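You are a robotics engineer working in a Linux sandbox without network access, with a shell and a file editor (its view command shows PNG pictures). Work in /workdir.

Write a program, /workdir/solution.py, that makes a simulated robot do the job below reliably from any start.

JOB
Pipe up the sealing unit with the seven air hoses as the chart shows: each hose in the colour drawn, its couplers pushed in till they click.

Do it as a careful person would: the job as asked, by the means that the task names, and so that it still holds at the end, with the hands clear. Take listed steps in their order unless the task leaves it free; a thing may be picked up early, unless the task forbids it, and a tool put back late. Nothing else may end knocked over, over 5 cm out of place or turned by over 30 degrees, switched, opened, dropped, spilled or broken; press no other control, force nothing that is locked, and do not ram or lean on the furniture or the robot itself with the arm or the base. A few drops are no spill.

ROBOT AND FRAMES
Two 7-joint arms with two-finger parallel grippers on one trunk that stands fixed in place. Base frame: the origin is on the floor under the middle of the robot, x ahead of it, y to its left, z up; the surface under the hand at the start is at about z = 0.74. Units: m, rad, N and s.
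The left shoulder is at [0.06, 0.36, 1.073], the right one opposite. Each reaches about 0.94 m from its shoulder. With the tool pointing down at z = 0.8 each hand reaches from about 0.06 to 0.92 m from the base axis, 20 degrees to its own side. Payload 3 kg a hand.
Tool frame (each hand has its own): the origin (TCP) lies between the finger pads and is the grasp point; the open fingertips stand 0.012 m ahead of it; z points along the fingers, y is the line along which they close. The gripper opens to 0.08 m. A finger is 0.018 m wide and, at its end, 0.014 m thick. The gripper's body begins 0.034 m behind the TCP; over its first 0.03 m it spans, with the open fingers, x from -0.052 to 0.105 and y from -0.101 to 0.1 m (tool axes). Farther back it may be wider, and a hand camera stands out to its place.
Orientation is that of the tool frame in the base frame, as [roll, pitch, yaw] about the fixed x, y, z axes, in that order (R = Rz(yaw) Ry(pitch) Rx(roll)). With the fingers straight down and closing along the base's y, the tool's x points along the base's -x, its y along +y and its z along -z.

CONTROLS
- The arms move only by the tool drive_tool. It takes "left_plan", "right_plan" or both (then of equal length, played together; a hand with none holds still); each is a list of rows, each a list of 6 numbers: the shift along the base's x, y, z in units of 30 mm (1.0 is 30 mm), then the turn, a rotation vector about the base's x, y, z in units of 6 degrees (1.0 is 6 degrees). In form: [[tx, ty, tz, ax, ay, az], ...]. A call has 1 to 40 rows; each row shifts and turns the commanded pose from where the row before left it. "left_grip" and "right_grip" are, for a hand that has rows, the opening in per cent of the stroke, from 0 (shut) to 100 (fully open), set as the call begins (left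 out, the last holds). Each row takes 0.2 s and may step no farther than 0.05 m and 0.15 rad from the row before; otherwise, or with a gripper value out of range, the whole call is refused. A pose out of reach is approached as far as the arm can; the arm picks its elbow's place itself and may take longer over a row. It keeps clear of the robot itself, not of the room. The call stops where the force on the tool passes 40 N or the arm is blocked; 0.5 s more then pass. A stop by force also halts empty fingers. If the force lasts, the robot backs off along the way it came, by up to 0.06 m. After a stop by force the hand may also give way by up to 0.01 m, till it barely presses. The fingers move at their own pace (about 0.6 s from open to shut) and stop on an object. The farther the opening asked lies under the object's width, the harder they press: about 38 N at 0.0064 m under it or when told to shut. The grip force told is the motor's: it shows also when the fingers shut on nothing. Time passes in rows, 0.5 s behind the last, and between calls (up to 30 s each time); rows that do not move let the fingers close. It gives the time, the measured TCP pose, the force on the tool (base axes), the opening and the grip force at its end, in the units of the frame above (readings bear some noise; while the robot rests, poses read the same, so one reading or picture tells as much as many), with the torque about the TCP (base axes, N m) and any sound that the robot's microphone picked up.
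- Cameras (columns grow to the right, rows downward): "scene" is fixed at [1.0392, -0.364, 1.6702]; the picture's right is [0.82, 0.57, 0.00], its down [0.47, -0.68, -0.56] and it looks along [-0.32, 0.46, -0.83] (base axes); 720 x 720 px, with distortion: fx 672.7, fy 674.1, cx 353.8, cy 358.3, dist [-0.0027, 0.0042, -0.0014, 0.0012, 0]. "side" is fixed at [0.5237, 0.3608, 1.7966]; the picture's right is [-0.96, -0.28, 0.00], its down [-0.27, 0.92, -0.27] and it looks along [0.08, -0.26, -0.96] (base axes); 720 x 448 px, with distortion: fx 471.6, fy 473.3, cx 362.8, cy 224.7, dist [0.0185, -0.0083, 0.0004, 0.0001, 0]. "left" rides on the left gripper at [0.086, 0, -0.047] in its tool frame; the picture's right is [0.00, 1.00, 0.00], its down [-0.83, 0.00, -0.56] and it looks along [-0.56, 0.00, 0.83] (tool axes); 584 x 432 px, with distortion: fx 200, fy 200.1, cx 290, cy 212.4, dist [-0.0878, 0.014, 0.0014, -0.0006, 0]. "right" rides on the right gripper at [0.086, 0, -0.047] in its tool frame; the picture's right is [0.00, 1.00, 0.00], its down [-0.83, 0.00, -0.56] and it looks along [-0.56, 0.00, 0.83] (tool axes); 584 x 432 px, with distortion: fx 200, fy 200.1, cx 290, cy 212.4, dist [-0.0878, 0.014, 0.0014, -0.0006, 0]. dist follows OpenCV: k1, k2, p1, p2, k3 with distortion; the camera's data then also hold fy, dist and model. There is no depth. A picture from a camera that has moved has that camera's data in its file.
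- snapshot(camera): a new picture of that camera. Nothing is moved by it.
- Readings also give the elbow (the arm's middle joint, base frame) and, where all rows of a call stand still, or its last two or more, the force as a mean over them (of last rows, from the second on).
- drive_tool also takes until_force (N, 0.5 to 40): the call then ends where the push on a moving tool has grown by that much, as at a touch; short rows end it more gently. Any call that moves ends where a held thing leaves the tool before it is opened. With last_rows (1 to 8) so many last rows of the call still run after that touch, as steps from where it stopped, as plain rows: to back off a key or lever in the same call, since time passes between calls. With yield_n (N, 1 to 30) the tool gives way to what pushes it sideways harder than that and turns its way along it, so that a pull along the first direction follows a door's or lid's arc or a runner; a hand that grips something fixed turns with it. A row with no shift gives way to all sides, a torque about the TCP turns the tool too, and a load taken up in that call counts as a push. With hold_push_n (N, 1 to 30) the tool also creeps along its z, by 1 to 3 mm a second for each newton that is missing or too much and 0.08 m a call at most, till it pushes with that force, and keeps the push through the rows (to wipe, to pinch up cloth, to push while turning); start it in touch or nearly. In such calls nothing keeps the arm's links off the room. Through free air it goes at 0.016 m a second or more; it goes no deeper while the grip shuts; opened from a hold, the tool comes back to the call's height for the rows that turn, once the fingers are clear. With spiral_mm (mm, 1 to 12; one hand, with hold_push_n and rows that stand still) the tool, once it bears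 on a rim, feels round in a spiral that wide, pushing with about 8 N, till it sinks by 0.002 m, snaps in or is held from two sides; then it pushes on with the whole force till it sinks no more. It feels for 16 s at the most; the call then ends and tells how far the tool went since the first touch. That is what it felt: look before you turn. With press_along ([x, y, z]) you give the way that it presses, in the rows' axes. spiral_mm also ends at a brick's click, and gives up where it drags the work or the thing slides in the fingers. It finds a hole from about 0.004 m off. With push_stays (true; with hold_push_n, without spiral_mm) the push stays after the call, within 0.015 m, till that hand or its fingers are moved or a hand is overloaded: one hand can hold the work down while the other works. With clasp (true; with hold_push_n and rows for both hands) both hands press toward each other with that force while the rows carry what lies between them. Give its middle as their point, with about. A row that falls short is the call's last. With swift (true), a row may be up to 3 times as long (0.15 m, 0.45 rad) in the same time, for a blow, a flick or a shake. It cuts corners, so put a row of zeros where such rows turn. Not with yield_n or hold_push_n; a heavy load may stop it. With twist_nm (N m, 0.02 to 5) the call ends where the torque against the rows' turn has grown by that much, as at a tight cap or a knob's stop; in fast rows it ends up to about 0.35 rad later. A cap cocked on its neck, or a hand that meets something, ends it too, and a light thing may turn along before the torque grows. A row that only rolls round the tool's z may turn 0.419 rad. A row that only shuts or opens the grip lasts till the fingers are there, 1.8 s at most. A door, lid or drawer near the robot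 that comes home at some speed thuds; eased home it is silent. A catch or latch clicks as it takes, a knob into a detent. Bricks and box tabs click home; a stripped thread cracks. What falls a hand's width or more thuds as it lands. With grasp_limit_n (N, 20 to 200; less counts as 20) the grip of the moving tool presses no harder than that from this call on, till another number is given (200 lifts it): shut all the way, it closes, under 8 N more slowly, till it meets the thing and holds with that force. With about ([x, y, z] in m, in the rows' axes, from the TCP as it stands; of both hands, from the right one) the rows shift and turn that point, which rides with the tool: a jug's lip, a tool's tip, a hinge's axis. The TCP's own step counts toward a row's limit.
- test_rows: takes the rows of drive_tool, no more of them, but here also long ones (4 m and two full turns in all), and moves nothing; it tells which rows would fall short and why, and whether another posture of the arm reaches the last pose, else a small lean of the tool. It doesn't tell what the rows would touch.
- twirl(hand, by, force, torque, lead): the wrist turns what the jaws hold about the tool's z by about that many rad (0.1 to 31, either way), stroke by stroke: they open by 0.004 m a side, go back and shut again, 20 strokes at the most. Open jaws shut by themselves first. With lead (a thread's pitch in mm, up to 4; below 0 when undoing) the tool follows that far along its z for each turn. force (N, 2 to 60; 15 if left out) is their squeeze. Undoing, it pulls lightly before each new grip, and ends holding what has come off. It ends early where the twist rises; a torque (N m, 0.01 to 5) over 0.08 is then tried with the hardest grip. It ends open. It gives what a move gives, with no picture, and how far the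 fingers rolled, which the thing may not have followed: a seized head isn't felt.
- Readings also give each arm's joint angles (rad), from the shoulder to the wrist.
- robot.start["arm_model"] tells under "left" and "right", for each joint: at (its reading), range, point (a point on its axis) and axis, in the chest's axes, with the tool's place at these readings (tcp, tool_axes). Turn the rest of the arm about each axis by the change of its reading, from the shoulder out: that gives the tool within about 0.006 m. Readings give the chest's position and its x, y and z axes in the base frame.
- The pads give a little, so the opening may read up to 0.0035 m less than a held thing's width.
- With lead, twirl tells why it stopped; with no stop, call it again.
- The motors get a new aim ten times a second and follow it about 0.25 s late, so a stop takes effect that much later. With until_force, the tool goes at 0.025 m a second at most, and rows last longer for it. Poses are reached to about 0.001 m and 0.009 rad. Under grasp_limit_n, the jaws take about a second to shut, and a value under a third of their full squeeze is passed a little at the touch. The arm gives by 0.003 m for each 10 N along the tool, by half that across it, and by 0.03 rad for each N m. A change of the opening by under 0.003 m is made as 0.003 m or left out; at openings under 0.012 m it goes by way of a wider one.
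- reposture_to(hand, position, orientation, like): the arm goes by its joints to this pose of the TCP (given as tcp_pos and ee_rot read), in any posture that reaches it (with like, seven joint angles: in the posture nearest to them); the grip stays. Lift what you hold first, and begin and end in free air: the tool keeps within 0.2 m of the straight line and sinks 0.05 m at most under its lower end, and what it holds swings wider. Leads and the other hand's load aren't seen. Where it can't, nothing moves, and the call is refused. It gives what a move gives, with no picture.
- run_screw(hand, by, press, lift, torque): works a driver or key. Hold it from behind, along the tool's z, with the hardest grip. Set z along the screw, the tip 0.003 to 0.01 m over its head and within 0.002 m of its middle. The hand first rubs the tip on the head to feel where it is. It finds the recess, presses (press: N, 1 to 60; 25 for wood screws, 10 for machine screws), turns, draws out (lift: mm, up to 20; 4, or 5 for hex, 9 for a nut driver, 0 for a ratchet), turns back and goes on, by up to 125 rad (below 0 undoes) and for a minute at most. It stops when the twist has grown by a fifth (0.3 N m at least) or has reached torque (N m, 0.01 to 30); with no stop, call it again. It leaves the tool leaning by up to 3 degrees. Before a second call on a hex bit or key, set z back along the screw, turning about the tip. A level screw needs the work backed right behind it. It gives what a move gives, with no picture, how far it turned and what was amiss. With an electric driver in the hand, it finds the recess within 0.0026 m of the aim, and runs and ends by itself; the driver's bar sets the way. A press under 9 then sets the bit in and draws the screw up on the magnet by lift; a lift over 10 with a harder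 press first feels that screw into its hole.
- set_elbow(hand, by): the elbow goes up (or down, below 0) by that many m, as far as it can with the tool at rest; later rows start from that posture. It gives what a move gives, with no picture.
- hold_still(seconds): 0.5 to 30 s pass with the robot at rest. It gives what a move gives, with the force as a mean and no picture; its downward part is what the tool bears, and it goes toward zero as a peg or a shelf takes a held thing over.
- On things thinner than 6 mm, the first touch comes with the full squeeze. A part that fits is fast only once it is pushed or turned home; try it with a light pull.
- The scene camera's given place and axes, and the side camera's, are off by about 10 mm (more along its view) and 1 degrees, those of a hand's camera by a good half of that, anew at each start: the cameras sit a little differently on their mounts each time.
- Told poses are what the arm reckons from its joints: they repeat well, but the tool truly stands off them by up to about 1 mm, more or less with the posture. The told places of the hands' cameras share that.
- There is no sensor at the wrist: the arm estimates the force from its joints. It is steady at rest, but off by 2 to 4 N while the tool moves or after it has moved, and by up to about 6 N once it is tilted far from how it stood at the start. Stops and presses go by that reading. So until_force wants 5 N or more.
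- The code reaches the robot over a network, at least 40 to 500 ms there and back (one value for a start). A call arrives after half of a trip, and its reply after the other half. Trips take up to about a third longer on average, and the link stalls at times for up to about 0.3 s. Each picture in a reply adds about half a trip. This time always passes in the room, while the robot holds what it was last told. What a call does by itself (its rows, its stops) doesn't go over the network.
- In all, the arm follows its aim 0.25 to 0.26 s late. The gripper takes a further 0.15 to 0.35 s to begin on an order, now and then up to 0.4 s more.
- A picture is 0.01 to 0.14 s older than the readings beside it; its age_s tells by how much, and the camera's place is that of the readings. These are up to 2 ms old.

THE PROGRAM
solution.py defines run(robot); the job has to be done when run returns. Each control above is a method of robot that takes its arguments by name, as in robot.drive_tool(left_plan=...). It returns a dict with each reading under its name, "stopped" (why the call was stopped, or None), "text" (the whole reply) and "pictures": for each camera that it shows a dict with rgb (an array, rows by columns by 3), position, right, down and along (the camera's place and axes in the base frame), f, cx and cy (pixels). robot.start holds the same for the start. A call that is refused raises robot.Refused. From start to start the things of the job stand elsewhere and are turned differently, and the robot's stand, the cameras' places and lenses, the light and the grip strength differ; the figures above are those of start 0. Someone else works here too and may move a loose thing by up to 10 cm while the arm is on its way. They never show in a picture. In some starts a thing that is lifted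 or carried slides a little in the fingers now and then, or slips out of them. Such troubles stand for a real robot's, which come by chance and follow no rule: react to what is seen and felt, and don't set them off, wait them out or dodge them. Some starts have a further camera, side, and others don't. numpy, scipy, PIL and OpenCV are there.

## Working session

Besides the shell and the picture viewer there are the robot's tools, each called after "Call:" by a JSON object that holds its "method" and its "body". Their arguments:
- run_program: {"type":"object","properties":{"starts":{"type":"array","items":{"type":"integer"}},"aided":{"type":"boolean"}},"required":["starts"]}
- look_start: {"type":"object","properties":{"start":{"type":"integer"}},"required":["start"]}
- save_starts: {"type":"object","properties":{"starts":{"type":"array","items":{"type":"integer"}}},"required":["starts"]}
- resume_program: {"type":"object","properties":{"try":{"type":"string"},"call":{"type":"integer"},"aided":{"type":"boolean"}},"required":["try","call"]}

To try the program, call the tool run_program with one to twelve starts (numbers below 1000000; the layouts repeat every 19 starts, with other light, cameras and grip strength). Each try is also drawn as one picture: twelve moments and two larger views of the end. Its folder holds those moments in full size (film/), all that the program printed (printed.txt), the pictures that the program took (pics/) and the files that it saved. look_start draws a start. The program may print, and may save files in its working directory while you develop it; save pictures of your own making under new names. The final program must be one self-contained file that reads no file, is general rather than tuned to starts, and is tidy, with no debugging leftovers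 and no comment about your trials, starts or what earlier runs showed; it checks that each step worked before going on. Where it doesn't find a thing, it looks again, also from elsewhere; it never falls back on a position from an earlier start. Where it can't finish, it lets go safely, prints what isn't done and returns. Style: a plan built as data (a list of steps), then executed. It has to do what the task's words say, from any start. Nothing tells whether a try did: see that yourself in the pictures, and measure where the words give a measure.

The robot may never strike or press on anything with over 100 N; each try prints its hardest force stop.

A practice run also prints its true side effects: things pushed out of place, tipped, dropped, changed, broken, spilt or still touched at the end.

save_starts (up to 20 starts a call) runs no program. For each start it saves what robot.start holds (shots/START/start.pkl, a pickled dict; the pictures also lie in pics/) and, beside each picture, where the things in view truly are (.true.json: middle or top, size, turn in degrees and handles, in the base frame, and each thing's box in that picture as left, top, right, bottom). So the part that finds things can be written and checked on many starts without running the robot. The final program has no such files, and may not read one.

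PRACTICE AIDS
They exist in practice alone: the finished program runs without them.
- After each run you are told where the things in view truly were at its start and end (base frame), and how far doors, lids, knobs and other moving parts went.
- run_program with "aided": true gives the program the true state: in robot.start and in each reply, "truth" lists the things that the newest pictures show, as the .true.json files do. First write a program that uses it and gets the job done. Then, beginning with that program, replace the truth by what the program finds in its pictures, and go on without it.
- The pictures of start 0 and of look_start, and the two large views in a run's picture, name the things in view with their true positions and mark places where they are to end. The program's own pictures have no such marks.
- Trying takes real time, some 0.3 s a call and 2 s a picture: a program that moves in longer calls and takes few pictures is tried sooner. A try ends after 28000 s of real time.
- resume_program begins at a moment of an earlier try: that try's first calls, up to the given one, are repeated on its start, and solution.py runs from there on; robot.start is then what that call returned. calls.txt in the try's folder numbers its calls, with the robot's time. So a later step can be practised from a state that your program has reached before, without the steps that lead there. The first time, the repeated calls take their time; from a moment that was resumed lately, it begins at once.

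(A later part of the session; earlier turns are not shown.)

```bash
cd /workdir && cat src/70_job.py
```

```text
# ---------------------------------------------------------------- doing the job

class Setback(Exception):
    """Something went otherwise than meant and has to be tried again."""


@dataclass(eq=False)
class Step:
    """One line of the chart: a hose of this colour between two ports."""
    ports: tuple
    colour: str
    landing: float | None = None
    tries: int = 0

    def __str__(self):
        return f"{self.colour} hose from {' to '.join(self.ports)}"

    @property
    def side(self):
        return np.sign(sum(PORTS[port] for port in self.ports))


class Fitter:
    """Works through the plan with both arms and keeps track of what is plugged in."""

    def __init__(self, robot, plan):
        self.robot, self.plan = robot, plan
        self.sounds = set()              # heard and not yet dealt with
        self.plugged = set()             # ports whose coupler has clicked
        self.doubtful = set()            # ports that have to be checked by touch
        self.shunned = []                # places where a hold has failed
        self.strangers = []              # the loose couplers before the latest hose was begun
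        self.setbacks = self.shifts = 0  # since the latest click
        self.arms = [Arm(robot, hand, self.sounds) for hand in SIDES]

    def steps(self, ends):
        """The steps that have so many ends plugged in."""
        return [step for step in self.plan if len(self.plugged & set(step.ports)) == ends]

    # Moving.

    def go(self, arm, *waypoints, **options):
        stopped = arm.move(*waypoints, **options)
        if stopped:
            raise Setback(stopped)

    def travel(self, arm, pose, opening=None):
        """Park the other hand, then take this one, empty, over everything to a pose."""
        for other in self.arms:
            if other is not arm:
                self.park(other)
        self.rise(arm)
        self.go(arm, pose, step=0.048, opening=opening)
        arm.untwist()

    def rise(self, arm):
        if arm.pose[2] < TRAVEL_HEIGHT - 0.012:
            arm.shift(z=TRAVEL_HEIGHT - arm.pose[2], step=0.03, ease=2)

    def sink(self, arm, pose):
        """Feel the way down to a pose; tell by how much the tool stays above it."""
        heights = [z for z in (*np.arange(0.028, 0.003, -0.004), 0.002, 0.001, 0.0)
                   if pose[2] + z < arm.pose[2] + 0.001]
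        arm.drive([pose + [0, 0, z, 0, 0] for z in heights], until_force=10)
        return arm.measured()[2] - pose[2]

    def park(self, arm):
        pose = np.array([-0.2, 0.5 * arm.side, 0.27, 0, 0])
        if np.abs(arm.pose - pose)[:3].max() > 0.02:
            self.rise(arm)
            arm.move(pose, step=0.048)
            arm.untwist()

    def let_go(self, arm):
        arm.set_opening(max(arm.read("gripper_width") + 0.0055, 0.013))
        self.rise(arm)

    def recover(self):
        """Lay down whatever is still held, and get the hands clear."""
        for arm in self.arms:
            if arm.read("grip_force") > 10:
                if arm.read("gripper_width") > 0.001 and arm.pose[2] > 0.04:
                    place = [np.clip(arm.pose[0], -0.2, -0.15), arm.pose[1]]
                    arm.move(*(pose_at(place, z, arm.pose[3]) for z in (arm.pose[2], 0.04)))
                self.let_go(arm)
            self.rise(arm)

    # Looking.

    def find_unit(self):
        """Find the unit roughly by its buttons, then closely with each hand's camera."""
        self.spot_unit()
        for arm in self.arms:
            for inward in (0.0, 0.05, 0.11):
                pictures = []
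                for x, y, z, yaw, tilt in CALIBRATION_POSES:
                    self.travel(arm, [x, arm.side * (y - inward), z, arm.side * yaw, tilt], STROKE)
                    pictures.append(arm.snapshot())
                frame, arm.mount, sound = calibrate(pictures, arm.frame)
                if sound:
                    arm.refer_to(frame)
                    break
            else:
                raise Setback("the ports of the unit cannot be made out")

    def glances(self):
        """The first pictures, then new ones, each time with a hand in another place."""
        yield self.robot.start["pictures"].values()
        for (x, y, z, yaw, tilt), arm in itertools.product(SEARCH_POSES, self.arms):
            self.go(arm, [x, arm.side * y, z, arm.side * yaw, tilt])
            yield arm.snapshot(), self.robot.snapshot(camera="scene")["pictures"]["scene"]

    def spot_unit(self):
        for pictures in self.glances():
            poses = [pose for picture in pictures for pose in unit_from_buttons(picture)]
            if poses:
                x, y, yaw = np.median(poses, 0)
                for arm in self.arms:
                    arm.refer_to(Frame(x, y, TABLE_Z, yaw))
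                return
        raise Setback("the sealing unit is not in sight")

    def views(self, ys):
        """Look down on the table at these places along it; after setbacks, from others nearby."""
        x, aside, tilt = SURVEY_POSES[self.setbacks % len(SURVEY_POSES)]
        arms = sorted(self.arms, key=lambda arm: abs(arm.pose[1]))
        views = []
        for y in sorted(ys, key=lambda y: -arms[0].side * y):
            pose = [x, y + aside, 0.22, 0, tilt]
            arm = next((arm for arm in arms if arm.reaches(pose)), None)
            if arm:
                self.travel(arm, pose, STROKE)
                views.append(arm.look())
        if not views:
            raise Setback("no hand can look at that place")
        return views

    def survey(self, ys):
        return Scene(self.views(ys), 0.33 if self.setbacks < 3 else 0.2)

    def inspect(self):
        """Look the piping over, and tell which of the plugged ports seem to have come undone."""
        views = self.views((0.18, 0.0, -0.17))
        return {port for port in self.plugged if not looks_seated(
            min(views, key=lambda view: abs(view.origin[1] - PORTS[port])), port)}

    # Handling.

    def check_hold(self, hold):
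        """Look closely at what is to be taken, and correct the hold."""
        arm, hose, pose = hold.arm, hold.hose, hold.pose
        above = pose_at(pose[:3] + 0.03 * heading(pose[3]), TRAVEL_HEIGHT - 0.01, pose[3])
        if not arm.reaches(above):
            above[:2] = pose[:2]
        self.travel(arm, above, hold.opening)
        scene = Scene([arm.look()], 0.25)
        if hold.point:
            offsets = np.arange(-0.012, 0.0121, 0.0005)
            shifts = np.outer(offsets, heading(pose[3] + 90))
            layer = cv2.GaussianBlur(scene.layers[hose.near.colour], (0, 0), 1.0)
            match = Scene.read(layer, hose.path[hold.point - 2:hold.point + 3] + shifts[:, None])
            best = np.argmax(match.mean(1) - 15 * np.abs(offsets))
            if match[best].mean() > 0.4:
                return replace(hold, pose=pose + [*shifts[best], 0, 0])
            return None
        for coupler in scene.couplers:
            if coupler.colour == hose.near.colour and coupler.overlaps(hose.near):
                better = Choices(self, scene, scene.strand(coupler, 0.06).alone()).grasp(arm)
                if better and better.cost < hold.cost + 1.2 + 0.5 * self.setbacks:
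                    return better
        return None

    def take(self, planned):
        hold = self.check_hold(planned)
        self.shunned.append(planned.pose[:3])
        if not hold:
            raise Setback("the hose does not lie as it seemed to")
        arm = hold.arm
        if abs(hold.pose[3] - arm.pose[3]) > 20:
            self.go(arm, pose_at(hold.pose, arm.pose[2], hold.pose[3]))
        self.go(arm, *(hold.pose + [0, 0, z, 0, 0] for z in (0.075, 0.028)), step=0.025, ease=2,
                opening=hold.opening)
        if self.sink(arm, hold.pose) > 0.0045:
            raise Setback("something lies under the fingers")
        width = arm.set_opening(0.0)
        low, high = (0.0012, 0.0042) if hold.point else (0.0115, 0.0142)
        if not low < width < high:
            raise Setback(f"the fingers closed to {1000 * width:.1f} mm")
        self.shunned.pop()
        return replace(hold, pose=pose_at(hold.pose, arm.measured()[2], hold.pose[3]))

    def carry(self, arm, *legs):
        width = arm.read("gripper_width")
        for leg in legs:
            self.go(arm, *leg.waypoints, step=leg.step, ease=leg.ease)
            if arm.read("gripper_width") < max(0.3 * width, width - 0.004):
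                raise Setback("the hose slipped out of the fingers")

    def lay_down(self, arm, hold):
        if not hold.point:
            self.sink(arm, pose_at(arm.pose, hold.pose[2] + 0.002, arm.pose[3]))
        self.let_go(arm)

    def push_home(self, hold, port):
        """Push the held coupler into a port. If it jams, level it by how far its tip was off."""
        arm, offset = hold.arm, np.array([0, 0, hold.pose[2] - GRASP_HEIGHT + 0.0004, 0, 0])
        for _ in range(2):
            way = [before_port(port, 0.044, 0.003) + offset, before_port(port, 0.034) + offset]
            self.carry(arm, Leg(way, 0.015, 2))
            arm.settle()
            height = arm.measured()[2]
            self.doubtful.add(port)
            self.sounds.discard("snap")
            arm.stay(4, hold_push_n=PUSH_FORCE, spiral_mm=5,
                     press_along=arm.frame.axes[:, 0].tolist())
            clicked = "snap" in self.sounds
            if not clicked:
                offset[4] += np.degrees((arm.measured()[2] - height) / COUPLER_PARTS[-1][1])
                self.carry(arm, Leg([arm.pose - [0.02, 0, 0, 0, 0]], 0.004, 1))
            self.doubtful.discard(port)
            if clicked:
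                return True
        return False

    def feel_port(self, port):
        """Feel for a coupler in a port, by its ferrule, and press it home if it is there."""
        arm = min(self.arms, key=lambda arm: (not arm.serves(port), abs(arm.pose[1] - PORTS[port])))
        self.travel(arm, before_port(port, 0.04, 0.066), 0.017)
        self.go(arm, before_port(port, 0.04, 0.024), ease=2)
        self.sink(arm, before_port(port, 0.04))
        there = arm.set_opening(0.0) > 0.0042
        self.sounds.discard("snap")
        if there:
            arm.shift(x=0.014, step=0.0008, ease=1, until_force=PUSH_FORCE + 6)
        self.doubtful.discard(port)
        if there and ("snap" in self.sounds or port in self.plugged):
            self.plugged.add(port)
            self.let_go(arm)
        else:
            print(f"port {port} is not plugged")
            self.plugged.discard(port)
            self.recover()

    def perform(self, step, move):
        hold = self.take(move.hold)
        arm, step.landing = hold.arm, move.landing[1]
        self.carry(arm, *move.legs)
        if not move.port:
            self.lay_down(arm, hold)
            self.shifts += 1
        elif self.push_home(hold, move.port):
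            print(f"{step}: clicked into port {move.port}")
            self.plugged.add(move.port)
            self.shifts = self.setbacks = 0
            self.let_go(arm)
        else:
            self.carry(arm, Leg([before_port(move.port, 0.09, 0.04)]))
            back = move.choices.shift(hold, [move.port])
            if back:
                step.landing = back.landing[1]
                self.carry(arm, Leg(back.legs[0].waypoints[1:]), back.legs[1])
                self.lay_down(arm, hold)
            raise Setback(f"no click at port {move.port}")

    # Choosing the next move.

    def plan_first_end(self):
        """Begin whichever step is easiest, or shift a hose so that one can be begun."""
        scene, waiting = self.survey((0.33, 0.0, -0.33)), self.steps(0)
        hoses, self.strangers = scene.hoses(), scene.couplers
        moves, shifts = {}, []
        for hose in hoses:
            choices = Choices(self, scene, hose)
            ends = (hose.near, hose.far or hose.near)
            holds = list(filter(None, (choices.grasp(arm) for arm in self.arms)))
            base = choices.burden() - 2 * sum(end.place[0] for end in ends) + 3.0 * (not hose.far)
            costs = {step: base + self.hindrance(step, hose, hoses)
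                     for step in waiting if step.colour == hose.near.colour}
            for step, hold in itertools.product(costs, holds):
                for port, mate in itertools.permutations(step.ports):
                    move = hold.arm.serves(port) and choices.first_end(hold, port, mate)
                    if move:
                        moves[move.dearer(costs[step])] = step
            if costs:
                step = min(costs, key=costs.get)
                needless = any(hand_fits(end.place, end.yaw, self.plugged) for end in ends)
                shifts.append((costs[step] + 0.5 + needless + 0.7 * self.shifts, choices, step))
        for extra, choices, step in sorted(shifts, key=lambda shift: shift[0]):
            move = all(extra < move.cost for move in moves) and choices.best_shift(step.ports)
            if move:
                moves[move.dearer(extra)] = step
        if not moves:
            raise Setback("no hose of a wanted colour can be taken")
        return moves[cheapest(moves)], cheapest(moves)

    def hindrance(self, step, hose, hoses):
        """How much harder the other steps get if this hose is now used for this step."""
        waiting, side = self.steps(0), np.sign(hose.path[:, 1].mean())
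        covered = sum(under_loop(other.near.place, step.ports) for other in hoses
                      if other.near not in (hose.near, hose.far))
        freed = max(under_loop(hose.near.place, other.ports) for other in waiting)
        spare = (sum(h.near.colour == step.colour and h.path[:, 1].mean() * side > 0 for h in hoses)
                 > 2 * sum(other.colour == step.colour and other.side == side for other in waiting))
        return (0.7 * covered - 0.8 * freed + 1.5 * (step.side != side and not spare)
                + 2 * abs(PORTS[step.ports[0]] - PORTS[step.ports[1]]))

    def plan_second_end(self, step):
        """Follow the step's hose from its port; plug in its free end, or first shift it."""
        anchor, port = sorted(step.ports, key=lambda port: port not in self.plugged)
        step.tries += 1
        landing = PORTS[anchor] if step.landing is None else step.landing
        scene = self.survey([0.35 * PORTS[anchor] + 0.65 * landing])
        root = Coupler(step.colour, port_mouth(anchor) - [0.016, 0, 0], 0.0)
        hose = next(h for h in scene.hoses([root], self.strangers) if h.near is root).reversed()
        step.landing = hose.near.place[1]
        if not hose.near.score and (not self.setbacks or abs(step.landing - landing) > 0.15):
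            raise Setback(f"the free end of the {step} is not in sight")
        choices = Choices(self, scene, replace(hose, far=None), anchor)
        holds = filter(None, (choices.grasp(arm) for arm in self.arms if arm.serves(port)))
        move = cheapest(choices.second_end(hold, port) for hold in holds)
        if not move or move.cost > 1.7:
            shift = choices.best_shift([port])
            move = cheapest([move, shift and shift.dearer(0.3 + 0.7 * self.shifts)])
        if not move:
            raise Setback(f"the free end of the {step} cannot be taken")
        return step, move

    def advance(self):
        """Do the next thing that the plan needs; tell whether anything was left to do."""
        if "pop" in self.sounds:
            self.doubtful |= self.inspect() or self.plugged
            self.sounds.discard("pop")
        begun = min(self.steps(1), key=lambda step: step.tries, default=None)
        if self.doubtful:
            for port in sorted(self.doubtful, key=PORTS.get):
                self.feel_port(port)
        elif begun and (begun.tries < 8 or not self.steps(0)):
            self.perform(*self.plan_second_end(begun))
        elif self.steps(0):
            self.perform(*self.plan_first_end())
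        else:
            return False
        return True

    def execute(self):
        self.find_unit()
        inspections = 2
        for _ in range(MOST_MOVES):
            try:
                if not self.advance():
                    if inspections:
                        inspections -= 1
                        self.doubtful = self.inspect()
                    if not self.doubtful:
                        return
            except Setback as setback:
                print("trying again:", setback)
                self.setbacks += 1
                self.recover()


def run(robot):
    plan = [Step((one, other), colour) for one, other, colour in CHART]
    fitter = Fitter(robot, plan)
    try:
        fitter.execute()
    except (Setback, robot.Refused) as setback:
        print("giving up:", setback)
        fitter.recover()
    for arm in fitter.arms:
        fitter.park(arm)
    for step in plan:
        if step not in fitter.steps(2):
            print("not done:", step)
```

```bash
cd /workdir && cat devrun.py rep.py lg.sh res.py; python3 -c "
import pickle,numpy as np
s=pickle.load(open('shots/0/start.pkl','rb'))
for h in ('left','right'):
    m=s['arm_model'][h]
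    print(h,m.keys())
    for k in m: print(k,np.round(m[k],3).tolist())
"
```

```text
"""wraps core with logging"""
import sys,os,pickle,time,importlib.util,shutil,builtins,traceback
sys.path.insert(0,'/workdir')
import numpy as np, cv2
cv2.setNumThreads(1)
np.set_printoptions(precision=3,suppress=True,linewidth=200)
import core, dev
def run(robot,hook=None):
    shutil.copy('/workdir/core.py','core_used.txt')
    out=open('out.txt','w',buffering=1); st={'t':0,'n':0,'k':0}; os.makedirs('dbg',exist_ok=True)
    def P(*a): print(f"[{st['t']:.0f}s c{st['n']}]",*[round(x,2) if isinstance(x,float) else np.array(x) if isinstance(x,list) else x for x in a],file=out)
    core.print=P
    d0=core.Arm.drive; e0=core.Arm.call
    def call(a,c,**o):
        r=e0(a,c,**o); st['t']=a.reading['t']; st['n']+=1
        ex=[l[:130] for l in a.reading['text'].split('\n') if not l.startswith(('t:','left_','right_','chest','left joints','right joints','stops so far'))]
        if r and r.startswith('refused'): ex=[r]
        m=a.measured(); e=m-st.pop('aim',a.pose); e[3]=core.wrap(e[3]); E=a.frame.from_base(a.read('elbow'))
        asd=(E-a.shoulder)@core.heading(core.bearing(m[:3]-a.shoulder)+90)
        P('   .',a.hand[0],len(o[a.hand+'_plan']) if a.hand+'_plan' in o else 'REP' if 'like' in o else 'ELB',np.array2string(m,precision=4),'err',(e*[1e3,1e3,1e3,1,1]).round(1),'F',a.read('ft_force'),'w',a.read('gripper_width'),a.read('grip_force'),'Ey %.3f as %.3f q'%(E[1],asd),np.degrees(a.read('joint angles')).astype(int),' | '.join(ex)); return r
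    def drive(a,poses,*k,**o): st['aim']=np.array(poses[-1]); return d0(a,poses,*k,**o)
    core.Arm.drive=drive; core.Arm.call=call
    s0=core.Arm.snapshot
    def snapshot(a):
        p=s0(a); st['n']+=1
        pickle.dump((a.hand,{k:v for k,v in p.items() if k!='rgb'},np.r_[a.frame.origin,a.frame.yaw],a.mount,a.pose,sys._getframe(1).f_code.co_name+'/'+sys._getframe(2).f_code.co_name),open(f"dbg/{st['n']:03d}.pkl",'wb')); return p
    core.Arm.snapshot=snapshot
    h0=core.Scene.hoses
    def hoses(sc,*a,**k):
        H=h0(sc,*a,**k); st['im']=dev.sceneimg(sc,H); st['f']=f"dbg/{st['n']:03d}_scene.jpg"; cv2.imwrite(st['f'],st['im'][120:570,60:1220]); return H
    core.Scene.hoses=hoses
    v0=core.Fitter.inspect
    def inspect(f): r=v0(f); P('INSPECT',r); return r
    core.Fitter.inspect=inspect
    t0=core.Fitter.take
    def take(f,hold,*a,**k):
        if 'im' in st:
            R=core.rectangle(hold.pose,hold.pose[3],-.01,.012,hold.opening/2+.014,.002)
            cv2.polylines(st['im'],[cv2.convexHull(np.array([dev.tpx(p) for p in R.reshape(-1,3)]))],True,(0,255,0),1); cv2.imwrite(st['f'],st['im'][120:570,60:1220])
        return t0(f,hold,*a,**k)
    core.Fitter.take=take
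    p0=core.Fitter.perform
    def perform(f,step,m):
        P('MOVE',m.hold.arm.hand[0],step.colour,m.port or 'shift',len(f.plugged&set(step.ports)),'cost %.2f hold %.2f'%(m.cost,m.hold.cost),m.hold.point,m.hold.pose[[0,1,3]],'->',m.landing[:2]); return p0(f,step,m)
    core.Fitter.perform=perform
    fp=core.Fitter.feel_port
    def feel(f,p): P('FEEL',p); return fp(f,p)
    core.Fitter.feel_port=feel
    a0=core.Fitter.advance
    def advance(f):
        pickle.dump(dict(t=st['t'],plugged=f.plugged,plan=[(s.landing,s.tries) for s in f.plan],arms=[(np.r_[a.frame.origin,a.frame.yaw],a.mount,a.pose,a.sounds) for a in f.arms]),open(f"dbg/{st['n']:03d}.state",'wb'))
        if os.path.exists('/workdir/ABORT') or st['t']>st.get('until',2500): raise InterruptedError
        return a0(f)
    core.Fitter.advance=advance
    if hook: hook(core,st,P)
    i0=core.Fitter.__init__
    def init(f,*a): i0(f,*a); st['fit']=f
    core.Fitter.__init__=init
    c=time.process_time()
    try: core.run(robot)
    except InterruptedError: P('ABORTED'); print('aborted')
    except Exception: P('CRASH',traceback.format_exc()); print('CRASH')
    f=st['fit']; P('END',len(f.plugged),'cpu',time.process_time()-c); print('plugged',len(f.plugged))
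import sys,glob,re,numpy as np
for f in sorted(glob.glob(f'runs/{sys.argv[1]}*/out.txt')):
    T=open(f).read(); L=T.split('\n')
    E={h:np.array([[float(x) for x in m] for m in re.findall(rf'c(\d+)\]\s+\. {h} .*Ey (\S+) as (\S+)',T)] or [[0,0,0]]) for h in 'lr'}
    print('==',f.split('/')[1],'maxEy %.3f@%d'%(E['l'][:,1].max(),E['l'][E['l'][:,1].argmax(),0]),'aside',[(float(e[:,2].min()),float(e[:,2].max())) for e in E.values()],'REP',T.count('REP'),'ELB',T.count('ELB'),'shifts',T.count(' shift '),'pushes',T.count('first touch'),L[-2])
    for l in L:
        if re.search(r"trying|FEEL|not |INSPECT \{|CRASH|giving",l) and '    . ' not in l: print('   ',l[:150])
        elif re.search(r'refused|heard: (?!snap )|blocked|passed 40|limit',l): print('   ',re.sub(r' +',' ',re.sub(r'err .*? F','F',re.sub(r'Ey .*?\]','',l)))[:230])
awk -v a=$2 -v b=$3 'match($0,/c[0-9]+\]/){n=substr($0,RSTART+1,RLENGTH-2)+0; if(n>=a&&n<=b)print}' runs/$1/out.txt | sed -E 's/  */ /g; s/\[ /[/g; s/ \]/]/g; s/([0-9]\.[0-9]{3})[0-9]/\1/g; s/^\[[0-9]+s c/[/' | if [ -z "$4" ]; then sed -E 's/err \[[^]]*\] //; s/Ey .* q \[[^]]*\]//'; else sed -E 's/F \[[^]]*\] w \S+ \S+//'; fi | cut -c1-210; echo
import sys,pickle; sys.path.insert(0,'/workdir')
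import devrun, numpy as np
def resumed(robot,run,n,seconds,more=None):
    S=pickle.load(open(f'/workdir/runs/{run}/dbg/{n:03d}.state','rb'))
    if 'arm_model' not in robot.start: robot.start['arm_model']=pickle.load(open('/workdir/shots/0/start.pkl','rb'))['arm_model']
    def hook(core,st,P):
        st['until']=S['t']+seconds
        def find(f):
            for a,(fr,m,pose,snd) in zip(f.arms,S['arms']):
                a.mount=m; a.pose=pose; a.refer_to(core.Frame(*fr)); f.sounds|=snd
            f.plugged|=S['plugged']
            for s,(l,t) in zip(f.plan,S['plan']): s.landing,s.tries=l,t
            if more: more(f)
        core.Fitter.find_unit=find
    devrun.run(robot,hook)
left dict_keys(['at', 'range', 'point', 'axis', 'slides', 'tcp', 'tool_axes'])
at [0.11, -0.184, 0.095, 2.334, 0.021, 0.991, 0.192]
range [[-2.862, 2.862], [-1.728, 1.728], [-2.862, 2.862], [0.105, 3.037], [-2.862, 2.862], [-0.576, 3.124], [-3.648, 2.077]]
point [[0.06, 0.36, 0.0], [0.06, 0.36, 0.0], [0.003, 0.366, 0.311], [0.082, 0.35, 0.326], [0.441, 0.278, 0.184], [0.441, 0.278, 0.184], [0.528, 0.262, 0.077]]
axis [[0.0, 0.0, -1.0], [0.11, 0.994, 0.0], [0.182, -0.02, -0.983], [0.201, 0.979, 0.017], [-0.821, 0.159, 0.548], [0.19, 0.982, -0.0], [0.001, 0.0, 1.0]]Traceback (most recent call last):
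  File "<string>", line 7, in <module>
    for k in m: print(k,np.round(m[k],3).tolist())
                        ~~~~~~~~^^^^^^^^
    return _wrapfunc(a, 'round', decimals=decimals, out=out)
    return _wrapit(obj, method, *args, **kwds)
    result = getattr(arr, method)(*args, **kwds)
numpy._core._exceptions._UFuncOutputCastingError: Cannot cast ufunc 'multiply' output from dtype('float64') to dtype('bool') with casting rule 'same_kind'
```

```bash
cd /workdir && cat src/20_unit.py src/30_see.py src/40_scene.py
```

```text
# ---------------------------------------------------------------- finding the unit

def unit_from_buttons(picture):
    """Rough poses (x, y, yaw) of the unit, from the three red buttons on its cylinders."""
    view = View(picture)
    red, green, blue = cv2.split(cv2.GaussianBlur(view.rgb, (0, 0), 0.7))
    mask = (red > 1.7 * green) & (red > 1.7 * blue) & (red > 50)
    _, _, stats, middles = cv2.connectedComponentsWithStats(mask.astype(np.uint8))
    largest = [i + 1 for i in np.argsort(-stats[1:, 4])[:14] if stats[i + 1, 4] > 10]
    if len(largest) < 3:
        return []
    spots = view.on_level(middles[largest], TABLE_Z + BUTTON_HEIGHT)[:, :2]
    poses = []
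    for triple in itertools.combinations(spots[np.argsort(-spots[:, 1])], 3):
        yaw = bearing(triple[0] - triple[2]) - 90
        origins = np.array(triple) - BUTTONS @ Frame(yaw=yaw).axes[:2, :2].T
        if np.abs(origins - origins.mean(0)).max() < 0.02 and abs(yaw) < 45:
            poses.append([*origins.mean(0), yaw])
    return poses


def ring_mean(image, inner, outer):
    span = np.arange(-int(outer), int(outer) + 1)
    radius = np.hypot(*np.meshgrid(span, span))
    kernel = ((radius >= inner) & (radius <= outer)).astype(np.float32)
    return cv2.filter2D(image, -1, kernel / kernel.sum())


def find_ports(view, doubt):
    """Pixels of the open ports (dark holes in brass rings), sought within doubt of their places."""
    cell = 0.0005
    rgb = cv2.GaussianBlur(130 * view.balanced(), (0, 0), 0.5)
    grey = rgb.mean(2)
    brass = (rgb[..., 0] - rgb[..., 2]) / (rgb[..., 0] + rgb[..., 2] + 10)
    ys = np.arange(UNIT_ENDS[0] - doubt, UNIT_ENDS[1] + doubt, cell)
    zs = PORT_HEIGHT + np.arange(-doubt - 0.01, doubt + 0.01, cell)
    rows = {port: int(round((y - ys[0]) / cell)) for port, y in PORTS.items()}
    slack = int(doubt / cell)
    best = None
    for x in np.arange(-doubt, doubt + 1e-6, 0.004):
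        plane = grid(x, ys, zs)
        light, tint = view.sample(grey, plane), view.sample(brass, plane)
        hole = 1 - (cv2.GaussianBlur(light, (0, 0), 3) + 1) / (ring_mean(light, 9, 14) + 1)
        ring = ring_mean(np.clip((tint - 0.01) / 0.12, 0, 1), 9, 14)
        score = np.clip(hole, 0, 0.5) * np.clip(2.5 * ring - 1.5, 0, 1)
        spread = cv2.dilate(score, np.ones((9, 9)))
        comb = cv2.blur(sum(spread[r - slack:r + slack + 1] for r in rows.values()), (9, 9))
        if best is None or comb.max() > best[0]:
            best = (comb.max(), x, score, light, np.unravel_index(comb.argmax(), comb.shape))
    _, x, score, light, (shift, column) = best
    dark = -cv2.GaussianBlur(light, (0, 0), 3)
    found = {}
    for port, row in rows.items():
        top, left = row + shift - slack - 7, max(column - 7, 0)
        window = np.s_[top:top + 15, left:left + 15]
        if score[window].max() > 0.2:
            i, j = peak(dark[window])
            found[port] = view.project([x, ys[0] + (top + i) * cell, zs[0] + (left + j) * cell])
    return found


def find_pad_corners(pictures):
    """Pixels of the outer tip corners of the open gripper's black pads, from several pictures."""
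    brightest = np.max([View(picture).rgb.mean(2) for picture in pictures], 0)
    view, corners = View(pictures[0]), {}
    for side in (1, -1):
        guess = view.project(view.from_tool(PAD_CORNER * [1, side, 1]))
        left, top = np.round(guess).astype(int) - 50
        patch = cv2.GaussianBlur(brightest[top:top + 101, left:left + 101], (0, 0), 0.8)[:, ::side]
        pad, around = np.percentile(patch, [2, 25])
        dark = np.clip((0.5 * (pad + around) - patch) / (0.5 * (around - pad)) + 0.5, 0, 1)
        kernel = np.full((13, 13), -1.0, np.float32)
        kernel[6:, :7] = 0.0
        kernel[7:, :6] = 1.0
        kernel[6, 6] = -0.5
        match = cv2.filter2D(dark.astype(np.float32), -1, kernel)
        if match.max() > 24:
            i, j = peak(match)
            corners[side] = np.array([left + 50 + side * (j - 50), top + i])
    return corners


def calibrate(pictures, frame):
    """Fit the unit's frame and a hand camera's mounting error to the ports and pads it saw."""
    corners = find_pad_corners(pictures)
    spread = np.r_[0.05, 0.05, 0.01, 5.0, [0.007] * 3, [0.012] * 3,
                   np.tile([0.0003] * 3 + [0.001] * 3, len(pictures))]
    prior = np.r_[frame.origin, frame.yaw, np.zeros(len(spread) - 4)]

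    def misfit(scaled, sightings):
        values = prior + scaled * spread
        errors, pads = [], {side: [] for side in corners}
        for picture, ports, jitter in zip(pictures, sightings, values[10:].reshape(-1, 6)):
            view = View(picture, Frame(*values[:4]), values[4:10] + jitter)
            errors += [(view.project(port_mouth(p)) - pixel) / 0.15 for p, pixel in ports.items()]
            view = View(picture, mount=values[4:10])
            for side in corners:
                pads[side].append(view.project(view.from_tool(PAD_CORNER * [1, side, 1])))
        errors += [(np.mean(pads[side], 0) - pixel) / 0.5 for side, pixel in corners.items()]
        return np.concatenate([*errors, scaled])

    scaled = np.zeros(len(spread))
    for doubt in (0.028, 0.004):
        values = prior + scaled * spread
        sightings = [find_ports(View(picture, Frame(*values[:4]), values[4:10]), doubt)
                     for picture in pictures]
        for loss in ("linear", "soft_l1"):
            fit = optimize.least_squares(misfit, scaled, args=(sightings,), loss=loss, f_scale=3,
                                         max_nfev=25)
            scaled = fit.x
    values = prior + scaled * spread
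    sound = sum(len(ports) >= 4 for ports in sightings) >= 3 and np.median(np.abs(fit.fun)) < 1.5
    return Frame(*values[:4]), values[4:10], sound



# ---------------------------------------------------------------- finding hoses and couplers

@dataclass(eq=False)
class Coupler:
    colour: str
    place: np.ndarray
    yaw: float
    score: float = 1.0

    @property
    def tail(self):
        return self.place - 0.02 * heading(self.yaw)

    def overlaps(self, other):
        return distance(self.place, other.place) < 0.012


def ramp(values, zero, one):
    return np.clip((values - zero) / (one - zero), 0, 1).astype(np.float32)


def smooth(image, weights, sigma):
    """Weighted mean over a wide neighbourhood."""
    small = (cv2.resize(part, None, fx=0.25, fy=0.25, interpolation=cv2.INTER_AREA)
             for part in (image * weights[..., None], weights))
    sums, counts = (cv2.GaussianBlur(part, (0, 0), sigma / 4) + 1e-3 for part in small)
    return cv2.resize(sums / counts[..., None], image.shape[1::-1])


def classify(shades):
    """How much each pixel looks like each colour and like steel; the table's shade is 1."""
    red, green, blue = cv2.split(shades)
    tint = (blue - red) / (blue + red + 0.25)
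    layers = {"blue": ramp(tint, 0.1, 0.32), "yellow": ramp(tint, -0.1, -0.34)}
    plain = 1 - layers["blue"] - layers["yellow"]
    layers["black"] = plain * ramp(green - 1.7 * np.clip(blue - red, 0, 0.1), 0.72, 0.44)
    layers["steel"] = (plain - layers["black"]) * np.maximum(ramp(blue - red, 0.02, 0.08),
                                                             ramp(green, 1.1, 1.3))
    return layers


def coupler_outlines(place, yaw):
    """The two rims of each of a coupler's parts, as an array of parts by points by three."""
    turn = np.linspace(0, 2 * np.pi, 16, endpoint=False)
    rims = [[np.c_[np.full(16, end), radius * np.cos(turn), radius * np.sin(turn)]
             for end in (back, front)] for back, front, radius, _ in COUPLER_PARTS]
    return Frame(*place, yaw).to_base(np.reshape(rims, (-1, 32, 3)))


def likeness(outlines, eye, to_pixels, colour, steel):
    """How well a coupler with these outlines explains patches of the colour and steel layers."""
    labels = np.zeros(colour.shape, np.uint8)
    pixels = np.round(16 * to_pixels(outlines)).astype(np.int32)
    for part in np.argsort(-np.linalg.norm(outlines.mean(1) - eye, axis=1)):
        cv2.fillConvexPoly(labels, cv2.convexHull(pixels[part]), int(part) + 1, shift=4)
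    drawn = labels > 0
    area, coloured, shiny = (np.bincount(labels[drawn] - 1, weights, len(COUPLER_PARTS))
                             for weights in (None, colour[drawn], steel[drawn]))
    gains = np.where([part[3] for part in COUPLER_PARTS], 2 * coloured - area,
                     0.9 * shiny - 0.3 * area - 0.3 * coloured)
    return gains.sum(), gains / (area + 1)


def climb(merit, start, steps, rounds=3):
    """Pattern search for the highest merit."""
    best, values = merit(start), np.array(start, float)
    for scale in 0.5 ** np.arange(rounds):
        for _ in range(6):
            trials = [values + sign * scale * step for step in np.diag(steps) for sign in (1, -1)]
            merits = [merit(trial) for trial in trials]
            if max(merits) <= best:
                break
            best, values = max(merits), trials[int(np.argmax(merits))]
    return best, values


def looks_seated(view, port):
    """Whether the shiny ferrule of a coupler shows at the right distance before a port."""
    xs = np.arange(-0.06, 0.0, 0.0005)
    strip = grid(xs, PORTS[port] + np.linspace(-0.001, 0.001, 3), PORT_HEIGHT)
    light = ndimage.uniform_filter1d(view.sample(view.balanced().min(2), strip).mean(1), 15)
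    contrast = light[16:-16] - (light[:-32] + light[32:]) / 2
    return SEATED_GAPS[0] <= -xs[16 + contrast.argmax()] <= SEATED_GAPS[1]


class TopView:
    """What one picture shows on the table, as layers with a cell for each square millimetre."""

    CORNER = np.array([-0.42, -0.64])
    POINTS = grid(np.arange(-0.42, 0.2, 0.001), np.arange(-0.64, 0.64, 0.001), 0.004)

    def __init__(self, view):
        self.view = view
        shades = view.sample(cv2.GaussianBlur(view.balanced(), (0, 0), 0.5), self.POINTS, 1.0)
        x, y = self.POINTS[..., 0], self.POINTS[..., 1]
        self.seen = (view.sample(self.open_pixels(), self.POINTS) > 0.99) & (x > TABLE[0][0]) & (
            x < TABLE[0][1]) & (y > TABLE[1][0]) & (y < TABLE[1][1])
        table = smooth(shades, self.seen.astype(np.float32), 30)
        for limit, sigma in ((0.25, 20), (0.12, 12)):
            bare = self.seen & (np.abs(shades / table - 1).max(2) < limit)
            table = smooth(shades, bare.astype(np.float32), sigma)
        flat = shades / table
        sharp = np.abs(cv2.GaussianBlur(flat, (0, 0), 1.2) - cv2.GaussianBlur(flat, (0, 0), 3))
        soft = self.seen & (sharp.max(2) < 0.035) & (flat.min(2) > 0.55) & (np.ptp(flat, 2) < 0.08)
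        soft = cv2.erode(soft.astype(np.float32), np.ones((3, 3)))
        self.shades = flat / smooth(flat, soft, 6)
        self.layers = {name: layer * self.seen for name, layer in classify(self.shades).items()}
        self.couplers = [found for colour in COLOURS for found in self.find_couplers(colour)]

    def open_pixels(self):
        """Where the picture shows neither the gripper nor the unit."""
        view, half = self.view, self.view.picture["opening"] / 2
        solids = [grid(xs, ends, zs) for xs, ys, zs in UNIT_BOXES
                  for ends in itertools.pairwise(np.linspace(*ys, 16))]
        for side in (1, -1):
            sections = [view.from_tool(grid([-x, x], side * (half + np.array(ys)), z))
                        for z, x, *ys in FINGER_SECTIONS]
            solids += [np.array(pair) for pair in itertools.pairwise(sections)]
        mask = np.ones(view.picture["rgb"].shape[:2], np.float32)
        mask[int(view.project(view.from_tool(np.array([0.0, 0.0, -0.028])))[1]):] = 0
        for corners in solids:
            if view.faces(corners).any():
                pixels = np.round(view.project(corners.reshape(-1, 3))).astype(np.int32)
                cv2.fillConvexPoly(mask, cv2.convexHull(pixels), 0)
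        return mask

    def cells(self, points):
        """Column and row of the cells that show these points."""
        rays = np.asarray(points) - self.view.origin
        flat = self.view.origin + rays * (0.004 - self.view.origin[2]) / rays[..., 2:]
        return (flat[..., :2] - self.CORNER)[..., ::-1] * 1000

    def find_couplers(self, colour):
        patches = cv2.morphologyEx((cv2.blur(self.layers[colour], (3, 3)) > 0.5).astype(np.uint8),
                                   cv2.MORPH_CLOSE, np.ones((5, 5)))
        depth = cv2.GaussianBlur(cv2.distanceTransform(patches, cv2.DIST_L2, 5), (0, 0), 1.5)
        depth += cv2.GaussianBlur(self.layers["steel"], (0, 0), 8) * 4
        found = []
        for _ in range(20):
            row, column = np.unravel_index(depth.argmax(), depth.shape)
            if depth[row, column] < 3.8:
                break
            cv2.circle(depth, (int(column), int(row)), 11, 0, -1)
            coupler = self.fit_coupler(colour, row, column)
            if coupler.score > 0.15 and not any(coupler.overlaps(other) for other in found):
                found.append(coupler)
        return found

    def fit_coupler(self, colour, row, column):
        shift = np.array([[2.0, 0, 100 - 2 * column], [0, 2.0, 100 - 2 * row]])
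        patches = [cv2.warpAffine(self.layers[name], shift, (201, 201))
                   for name in (colour, "steel")]

        def judge(values):
            return likeness(coupler_outlines([*values[:2], SLEEVE_RADIUS], values[2]),
                            self.view.origin, lambda p: 2 * self.cells(p) + shift[:, 2], *patches)

        def merit(values):
            return judge(values)[0]

        starts = [np.r_[self.POINTS[row, column, :2], yaw] for yaw in range(0, 360, 10)]
        merits = np.array([merit(start) for start in starts])
        tops = np.flatnonzero(merits == ndimage.maximum_filter1d(merits, 7, mode="wrap"))
        _, values = max((climb(merit, starts[k], [0.001, 0.001, 3.0])
                         for k in tops[np.argsort(-merits[tops])[:2]]), key=lambda fit: fit[0])
        hose, ferrule, sleeve, collar, _ = judge(values)[1]
        return Coupler(colour, np.r_[values[:2], SLEEVE_RADIUS], wrap(values[2]),
                       0.3 * hose + 0.3 * ferrule + 0.5 * sleeve + collar)


@dataclass(eq=False)
class Hose:
    """A hose as followed from one of its couplers; the other is None unless it is seen loose."""
    near: Coupler
    far: Coupler | None
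    path: np.ndarray
    doubt: float = 0.0

    def reversed(self):
        """The hose from its other end; an unseen coupler is supposed there, with no score."""
        supposed = Coupler(self.near.colour, 6 * self.path[-1] - 5 * self.path[-2],
                           bearing(self.path[-1] - self.path[-2]), 0.0)
        return Hose(self.far or supposed, self.near, self.path[::-1], self.doubt)

    @property
    def bend(self):
        """1 if the other leg lies on the left of the near coupler, -1 if on its right."""
        steps = np.diff(self.path[len(self.path) // 3:-len(self.path) // 3], axis=0)
        return np.sign(np.cross(steps[:-1], steps[1:])[:, 2].sum())


class Strand:
    """The likeliest courses of the hose that leaves a coupler, found by beam search."""

    TURNS = np.array([0, 5, -5, 12, -12, 22, -22, 36, -36])

    def __init__(self, coupler, start, evidence, length):
        self.coupler, self.beams = coupler, []
        places = start + np.outer([0, -0.002, 0.002], heading(coupler.yaw + 90)[:2])
        yaws, costs = np.full(3, coupler.yaw + 180.0), np.zeros(3)
        for _ in range(round(length / TRACE_STEP)):
            parents = np.repeat(np.arange(len(yaws)), len(self.TURNS))
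            yaws = (yaws[:, None] + self.TURNS).ravel()
            places = places[parents] + TRACE_STEP * heading(yaws)[:, :2]
            costs = ((costs[:, None] + (self.TURNS / 28) ** 2).ravel()
                     + 2 * (1 - Scene.read(evidence, places)) ** 2)
            order = np.argsort(costs)
            keys = np.round(np.c_[places[order] / 0.002, yaws[order] % 360 / 12]) @ [1e5, 1e2, 1]
            kept = order[np.sort(np.unique(keys, return_index=True)[1])[:400]]
            places, yaws, costs = places[kept], yaws[kept], costs[kept]
            self.beams.append((places, yaws, costs, parents[kept]))

    def path(self, level, index):
        points = []
        for places, _, _, parents in self.beams[level::-1]:
            points.append([*places[index], 0.0])
            index = parents[index]
        return np.array(points[::-1])

    def alone(self):
        return Hose(self.coupler, None, self.path(len(self.beams) - 1, 0))

    def join(self, other):
        """The best hose that the two strands make where they meet halfway."""
        best = (np.inf,)
        for level in round(HOSE_LENGTH / 2 / TRACE_STEP) + np.arange(-8, 8):
            (here, yaws, costs, _), (there, back, more, _) = self.beams[level], other.beams[level]
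            gaps = distance(here[:200, None], there[:200]) / 0.003
            kinks = wrap(yaws[:200, None] - back[:200] + 180) / 28
            excess = (2 * (level + 1) * TRACE_STEP - HOSE_LENGTH) / 0.014
            sums = (costs[:200, None] + more[:200] + excess ** 2
                    + np.minimum(gaps ** 2 + kinks ** 2, 12 + gaps))
            best = min(best, (sums.min(), level, *np.unravel_index(sums.argmin(), sums.shape)))
        doubt, level, mine, theirs = best
        return Hose(self.coupler, other.coupler,
                    np.r_[self.path(level, mine), other.path(level, theirs)[-2::-1]], doubt)


class Scene:
    """Top views joined into one; each cell comes from the view that looks most squarely at it."""

    def __init__(self, views, least_score=0.33):
        self.tops = [TopView(view) for view in views]
        slants = np.array([distance(TopView.POINTS, top.view.origin) / top.view.origin[2]
                           + 9.0 * ~top.seen for top in self.tops])
        self.sources, self.seen = slants.argmin(0), slants.min(0) < 1.8
        self.layers = {name: self.seen * self.sources.choose([t.layers[name] for t in self.tops])
                       for name in COLOURS}
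        self.clutter = np.clip(sum(self.layers.values()), 0, 1)
        self.couplers = []
        for found in sorted((c for top in self.tops for c in top.couplers), key=lambda c: -c.score):
            if found.score > least_score and not any(found.overlaps(c) for c in self.couplers):
                self.couplers.append(found)

    @staticmethod
    def cells(points):
        cells = (np.asarray(points)[..., :2] - TopView.CORNER) * 1000
        return np.round(cells[..., ::-1]).astype(np.int32)

    @staticmethod
    def read(layer, points):
        cells = (np.asarray(points)[..., :2] - TopView.CORNER) * 1000
        return ndimage.map_coordinates(layer, np.moveaxis(np.atleast_2d(cells), -1, 0), order=1,
                                       mode="nearest")

    def source(self, point):
        """The top view from which the scene has the cell at this point."""
        column, row = self.cells(point)
        return self.tops[self.sources[row, column]]

    def paint(self, layer, coupler, value, width):
        ends = [coupler.place + along * heading(coupler.yaw) for along in (-0.008, 0.016)]
        cv2.line(layer, *self.cells(ends).tolist(), value, width)

    def evidence(self, colour):
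        """How likely each cell lies on a hose of this colour; hidden cells count as undecided."""
        own = ramp(cv2.GaussianBlur(self.layers[colour], (0, 0), 1.2), 0.05,
                   0.4 if colour == "yellow" else 0.65)
        hidden = np.maximum(self.clutter - self.layers[colour], ~self.seen)
        evidence = np.maximum(own, 0.6 * cv2.dilate(hidden, np.ones((5, 5))))
        for coupler in self.couplers:
            self.paint(evidence, coupler, 0.5, 17)
        return evidence

    def obstacles(self, hose):
        """What lies on the table besides this hose and its near coupler; couplers count most."""
        layer = ramp(self.clutter, 0.3, 0.7)
        cv2.polylines(layer, [self.cells(hose.path)], False, 0, 8)
        for coupler in self.couplers:
            cells = self.source(coupler.place).cells(coupler_outlines(coupler.place, coupler.yaw))
            hull = cv2.convexHull(np.round(cells[1:]).astype(np.int32).reshape(-1, 2))
            cv2.fillConvexPoly(layer, hull, 0)
            cv2.polylines(layer, [hull], True, 0, 5)
        for coupler in self.couplers:
            if coupler is not hose.near:
                self.paint(layer, coupler, 3, 13)
        return np.where(self.seen, layer, np.float32(0.08))

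    def strand(self, coupler, length):
        start = coupler.tail[:2]
        if coupler.place[2] > 2 * SLEEVE_RADIUS:
            start = TopView.CORNER + self.source(start).cells(coupler.tail)[::-1] / 1000
        return Strand(coupler, start, self.evidence(coupler.colour), length)

    def hoses(self, plugged=(), strangers=()):
        """The hoses on the loose and the given plugged couplers, as followed from either end.

        A coupler that lies where one of the strangers lay is hardly on a plugged hose.
        """
        strands = [self.strand(coupler, 1.06 * HOSE_LENGTH) for coupler in plugged]
        strands += [self.strand(coupler, 0.6 * HOSE_LENGTH) for coupler in self.couplers]
        joined = [a.join(b) for a, b in itertools.combinations(strands, 2)
                  if a.coupler.colour == b.coupler.colour]
        for hose in joined:
            hose.doubt += 35 * (hose.near in plugged and any(
                hose.far.overlaps(c) and abs(wrap(hose.far.yaw - c.yaw)) < 20 for c in strangers))
        hoses, taken = [], set()
        for hose in sorted(joined, key=lambda hose: hose.doubt):
            if hose.doubt < 55 and not taken & {hose.near, hose.far}:
                hoses += [hose, hose.reversed()]
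                taken |= {hose.near, hose.far}
        return hoses + [strand.alone() for strand in strands if strand.coupler not in taken]
```

```bash
cd /workdir && python3 -c "
import pickle,numpy as np
s=pickle.load(open('shots/0/start.pkl','rb'))
for h in ('left','right'):
    m=s['arm_model'][h]
    for k in ('at','range','axis'): print(h,k,np.round(m[k],3).tolist())
"; sh lg.sh 023_start80 300 312 q; grep -h ' \. r ' runs/023_start*/out.txt | sed -E 's/.*\. r \S+ (\[[^]]*\]).* q (\[[^]]*\]).*/\1 \2/' | tr -d '[]' | awk '{print $4, $12, $1,$2}' | sort -n | awk 'NR%60==1' 
```

```text
left at [0.11, -0.184, 0.095, 2.334, 0.021, 0.991, 0.192]
left range [[-2.862, 2.862], [-1.728, 1.728], [-2.862, 2.862], [0.105, 3.037], [-2.862, 2.862], [-0.576, 3.124], [-3.648, 2.077]]
left axis [[0.0, 0.0, -1.0], [0.11, 0.994, 0.0], [0.182, -0.02, -0.983], [0.201, 0.979, 0.017], [-0.821, 0.159, 0.548], [0.19, 0.982, -0.0], [0.001, 0.0, 1.0]]
right at [0.178, 0.18, 0.078, 1.963, -0.017, 0.999, 0.264]
right range [[-2.862, 2.862], [-1.728, 1.728], [-2.862, 2.862], [0.105, 3.037], [-2.862, 2.862], [-0.576, 3.124], [-3.648, 2.077]]
right axis [[0.0, 0.0, 1.0], [-0.177, 0.984, 0.0], [0.177, 0.032, 0.984], [-0.252, 0.968, 0.014], [0.812, 0.22, -0.541], [-0.261, 0.965, -0.0], [0.0, 0.0, -1.0]]
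[300] . l 1 [-0.016 -0.029 0.049 -0.373 8.537] err [-0.3 0. -0.1 0. -0.1]  Ey 0.204 as 0.037 q [19 43 11 101 -25 30 48] 
[301] . l 4 [-0.016 -0.029 0.124 -0.258 8.709] err [0.3 0.1 -0.6 0.1 0.2]  Ey 0.218 as 0.035 q [16 34 14 103 -21 36 45] 
[302] . l 6 [-0.134 -0.138 0.220 -0.075 -12.032] err [0.3 -0.8 0.4 -0.1 -0.]  Ey 0.199 as 0.057 q [20 30 25 94 -4 66 46] 
[303] MOVE r yellow T 1 cost 0.20 hold 0.12 None [-0.277 -0.206 -103.] -> [-0.277 -0.206]
[304] . l 16 [-0.200 0.500 0.270 -0.075 -0.114] err [-0.4 0.6 0.3 -0.1 -0.1]  Ey 0.324 as 0.012 q [-16 -13 -8 143 -2 50 -23] 
[305] . r 16 [-0.283 -0.235 0.114 -103.06 10.026] err [0.4 -0.7 -0.3 -0.1 0.]  Ey -0.279 as 0.115 q [-51 -19 89 157 23 32 118] 
[306] . r REP [-0.283 -0.235 0.114 -103.06 9.969] err [0.5 -0.3 -0.3 -0.1 -0.]  Ey -0.123 as 0.317 q [-49 -74 93 151 75 73 85] 
[308] . r ELB [-0.283 -0.235 0.114 -103.06 9.969] err [0.6 -0.6 -0.5 -0.1 -0.]  Ey -0.269 as 0.126 q [-51 -20 90 157 26 33 116] right hand out of reach, approached as far as the arm can: row 1
[309] . r 5 [-0.276 -0.204 0.042 -103.174 9.969] err [0.7 0.5 -0.4 -0.2 -0.]  Ey -0.189 as 0.175 q [-77 -32 123 149 49 30 105] 
[310] . r 10 [-0.277 -0.204 0.015 -102.888 10.198] err [-0.6 -0.1 0.5 0.1 0.2]  Ey -0.171 as 0.183 q [-82 -36 130 147 55 27 101] 
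[311] . r 1 [-0.277 -0.204 0.015 -102.888 10.198] err [-0.6 -0.1 0.5 0.1 0.2]  Ey -0.171 as 0.183 q [-82 -36 131 147 55 27 101] 
[312] . r 20 [-0.060 -0.250 0.089 -0.271 9.797] err [-0.3 -0.8 -0.5 -0.3 -0.2]  Ey -0.260 as 0.098 q [-124 -29 145 128 36 20 -8] 

-118.6075 118 -0.1992 -0.344
-86.5278 118 -0.2091 -0.2882
-19.8589 60 -0.0499 -0.1707
-10.8914 -14 -0.2597 -0.3977
-0.305 40 -0.0402 0.0305
-0.1991 43 -0.0336 -0.0905
-0.1568 0 -0.0335 -0.1447
-0.0846 13 -0.0167 -0.2499
-0.0584 40 -0.1353 0.0006
-0.0011 43 -0.0604 -0.06
0.0353 -6 -0.136 -0.3298
0.097 16 -0.0166 -0.1798
0.1403 7 -0.1345 -0.3301
0.2116 -27 -0.2002 -0.4997
0.2549 50 -0.1352 0.1797
0.3433 8 -0.175 -0.3998
6.4798 -4 -0.1041 -0.2404
40.1566 -19 -0.0799 -0.1994
85.1822 -42 -0.1586 0.0517
104.6216 -85 -0.1573 -0.1022
```

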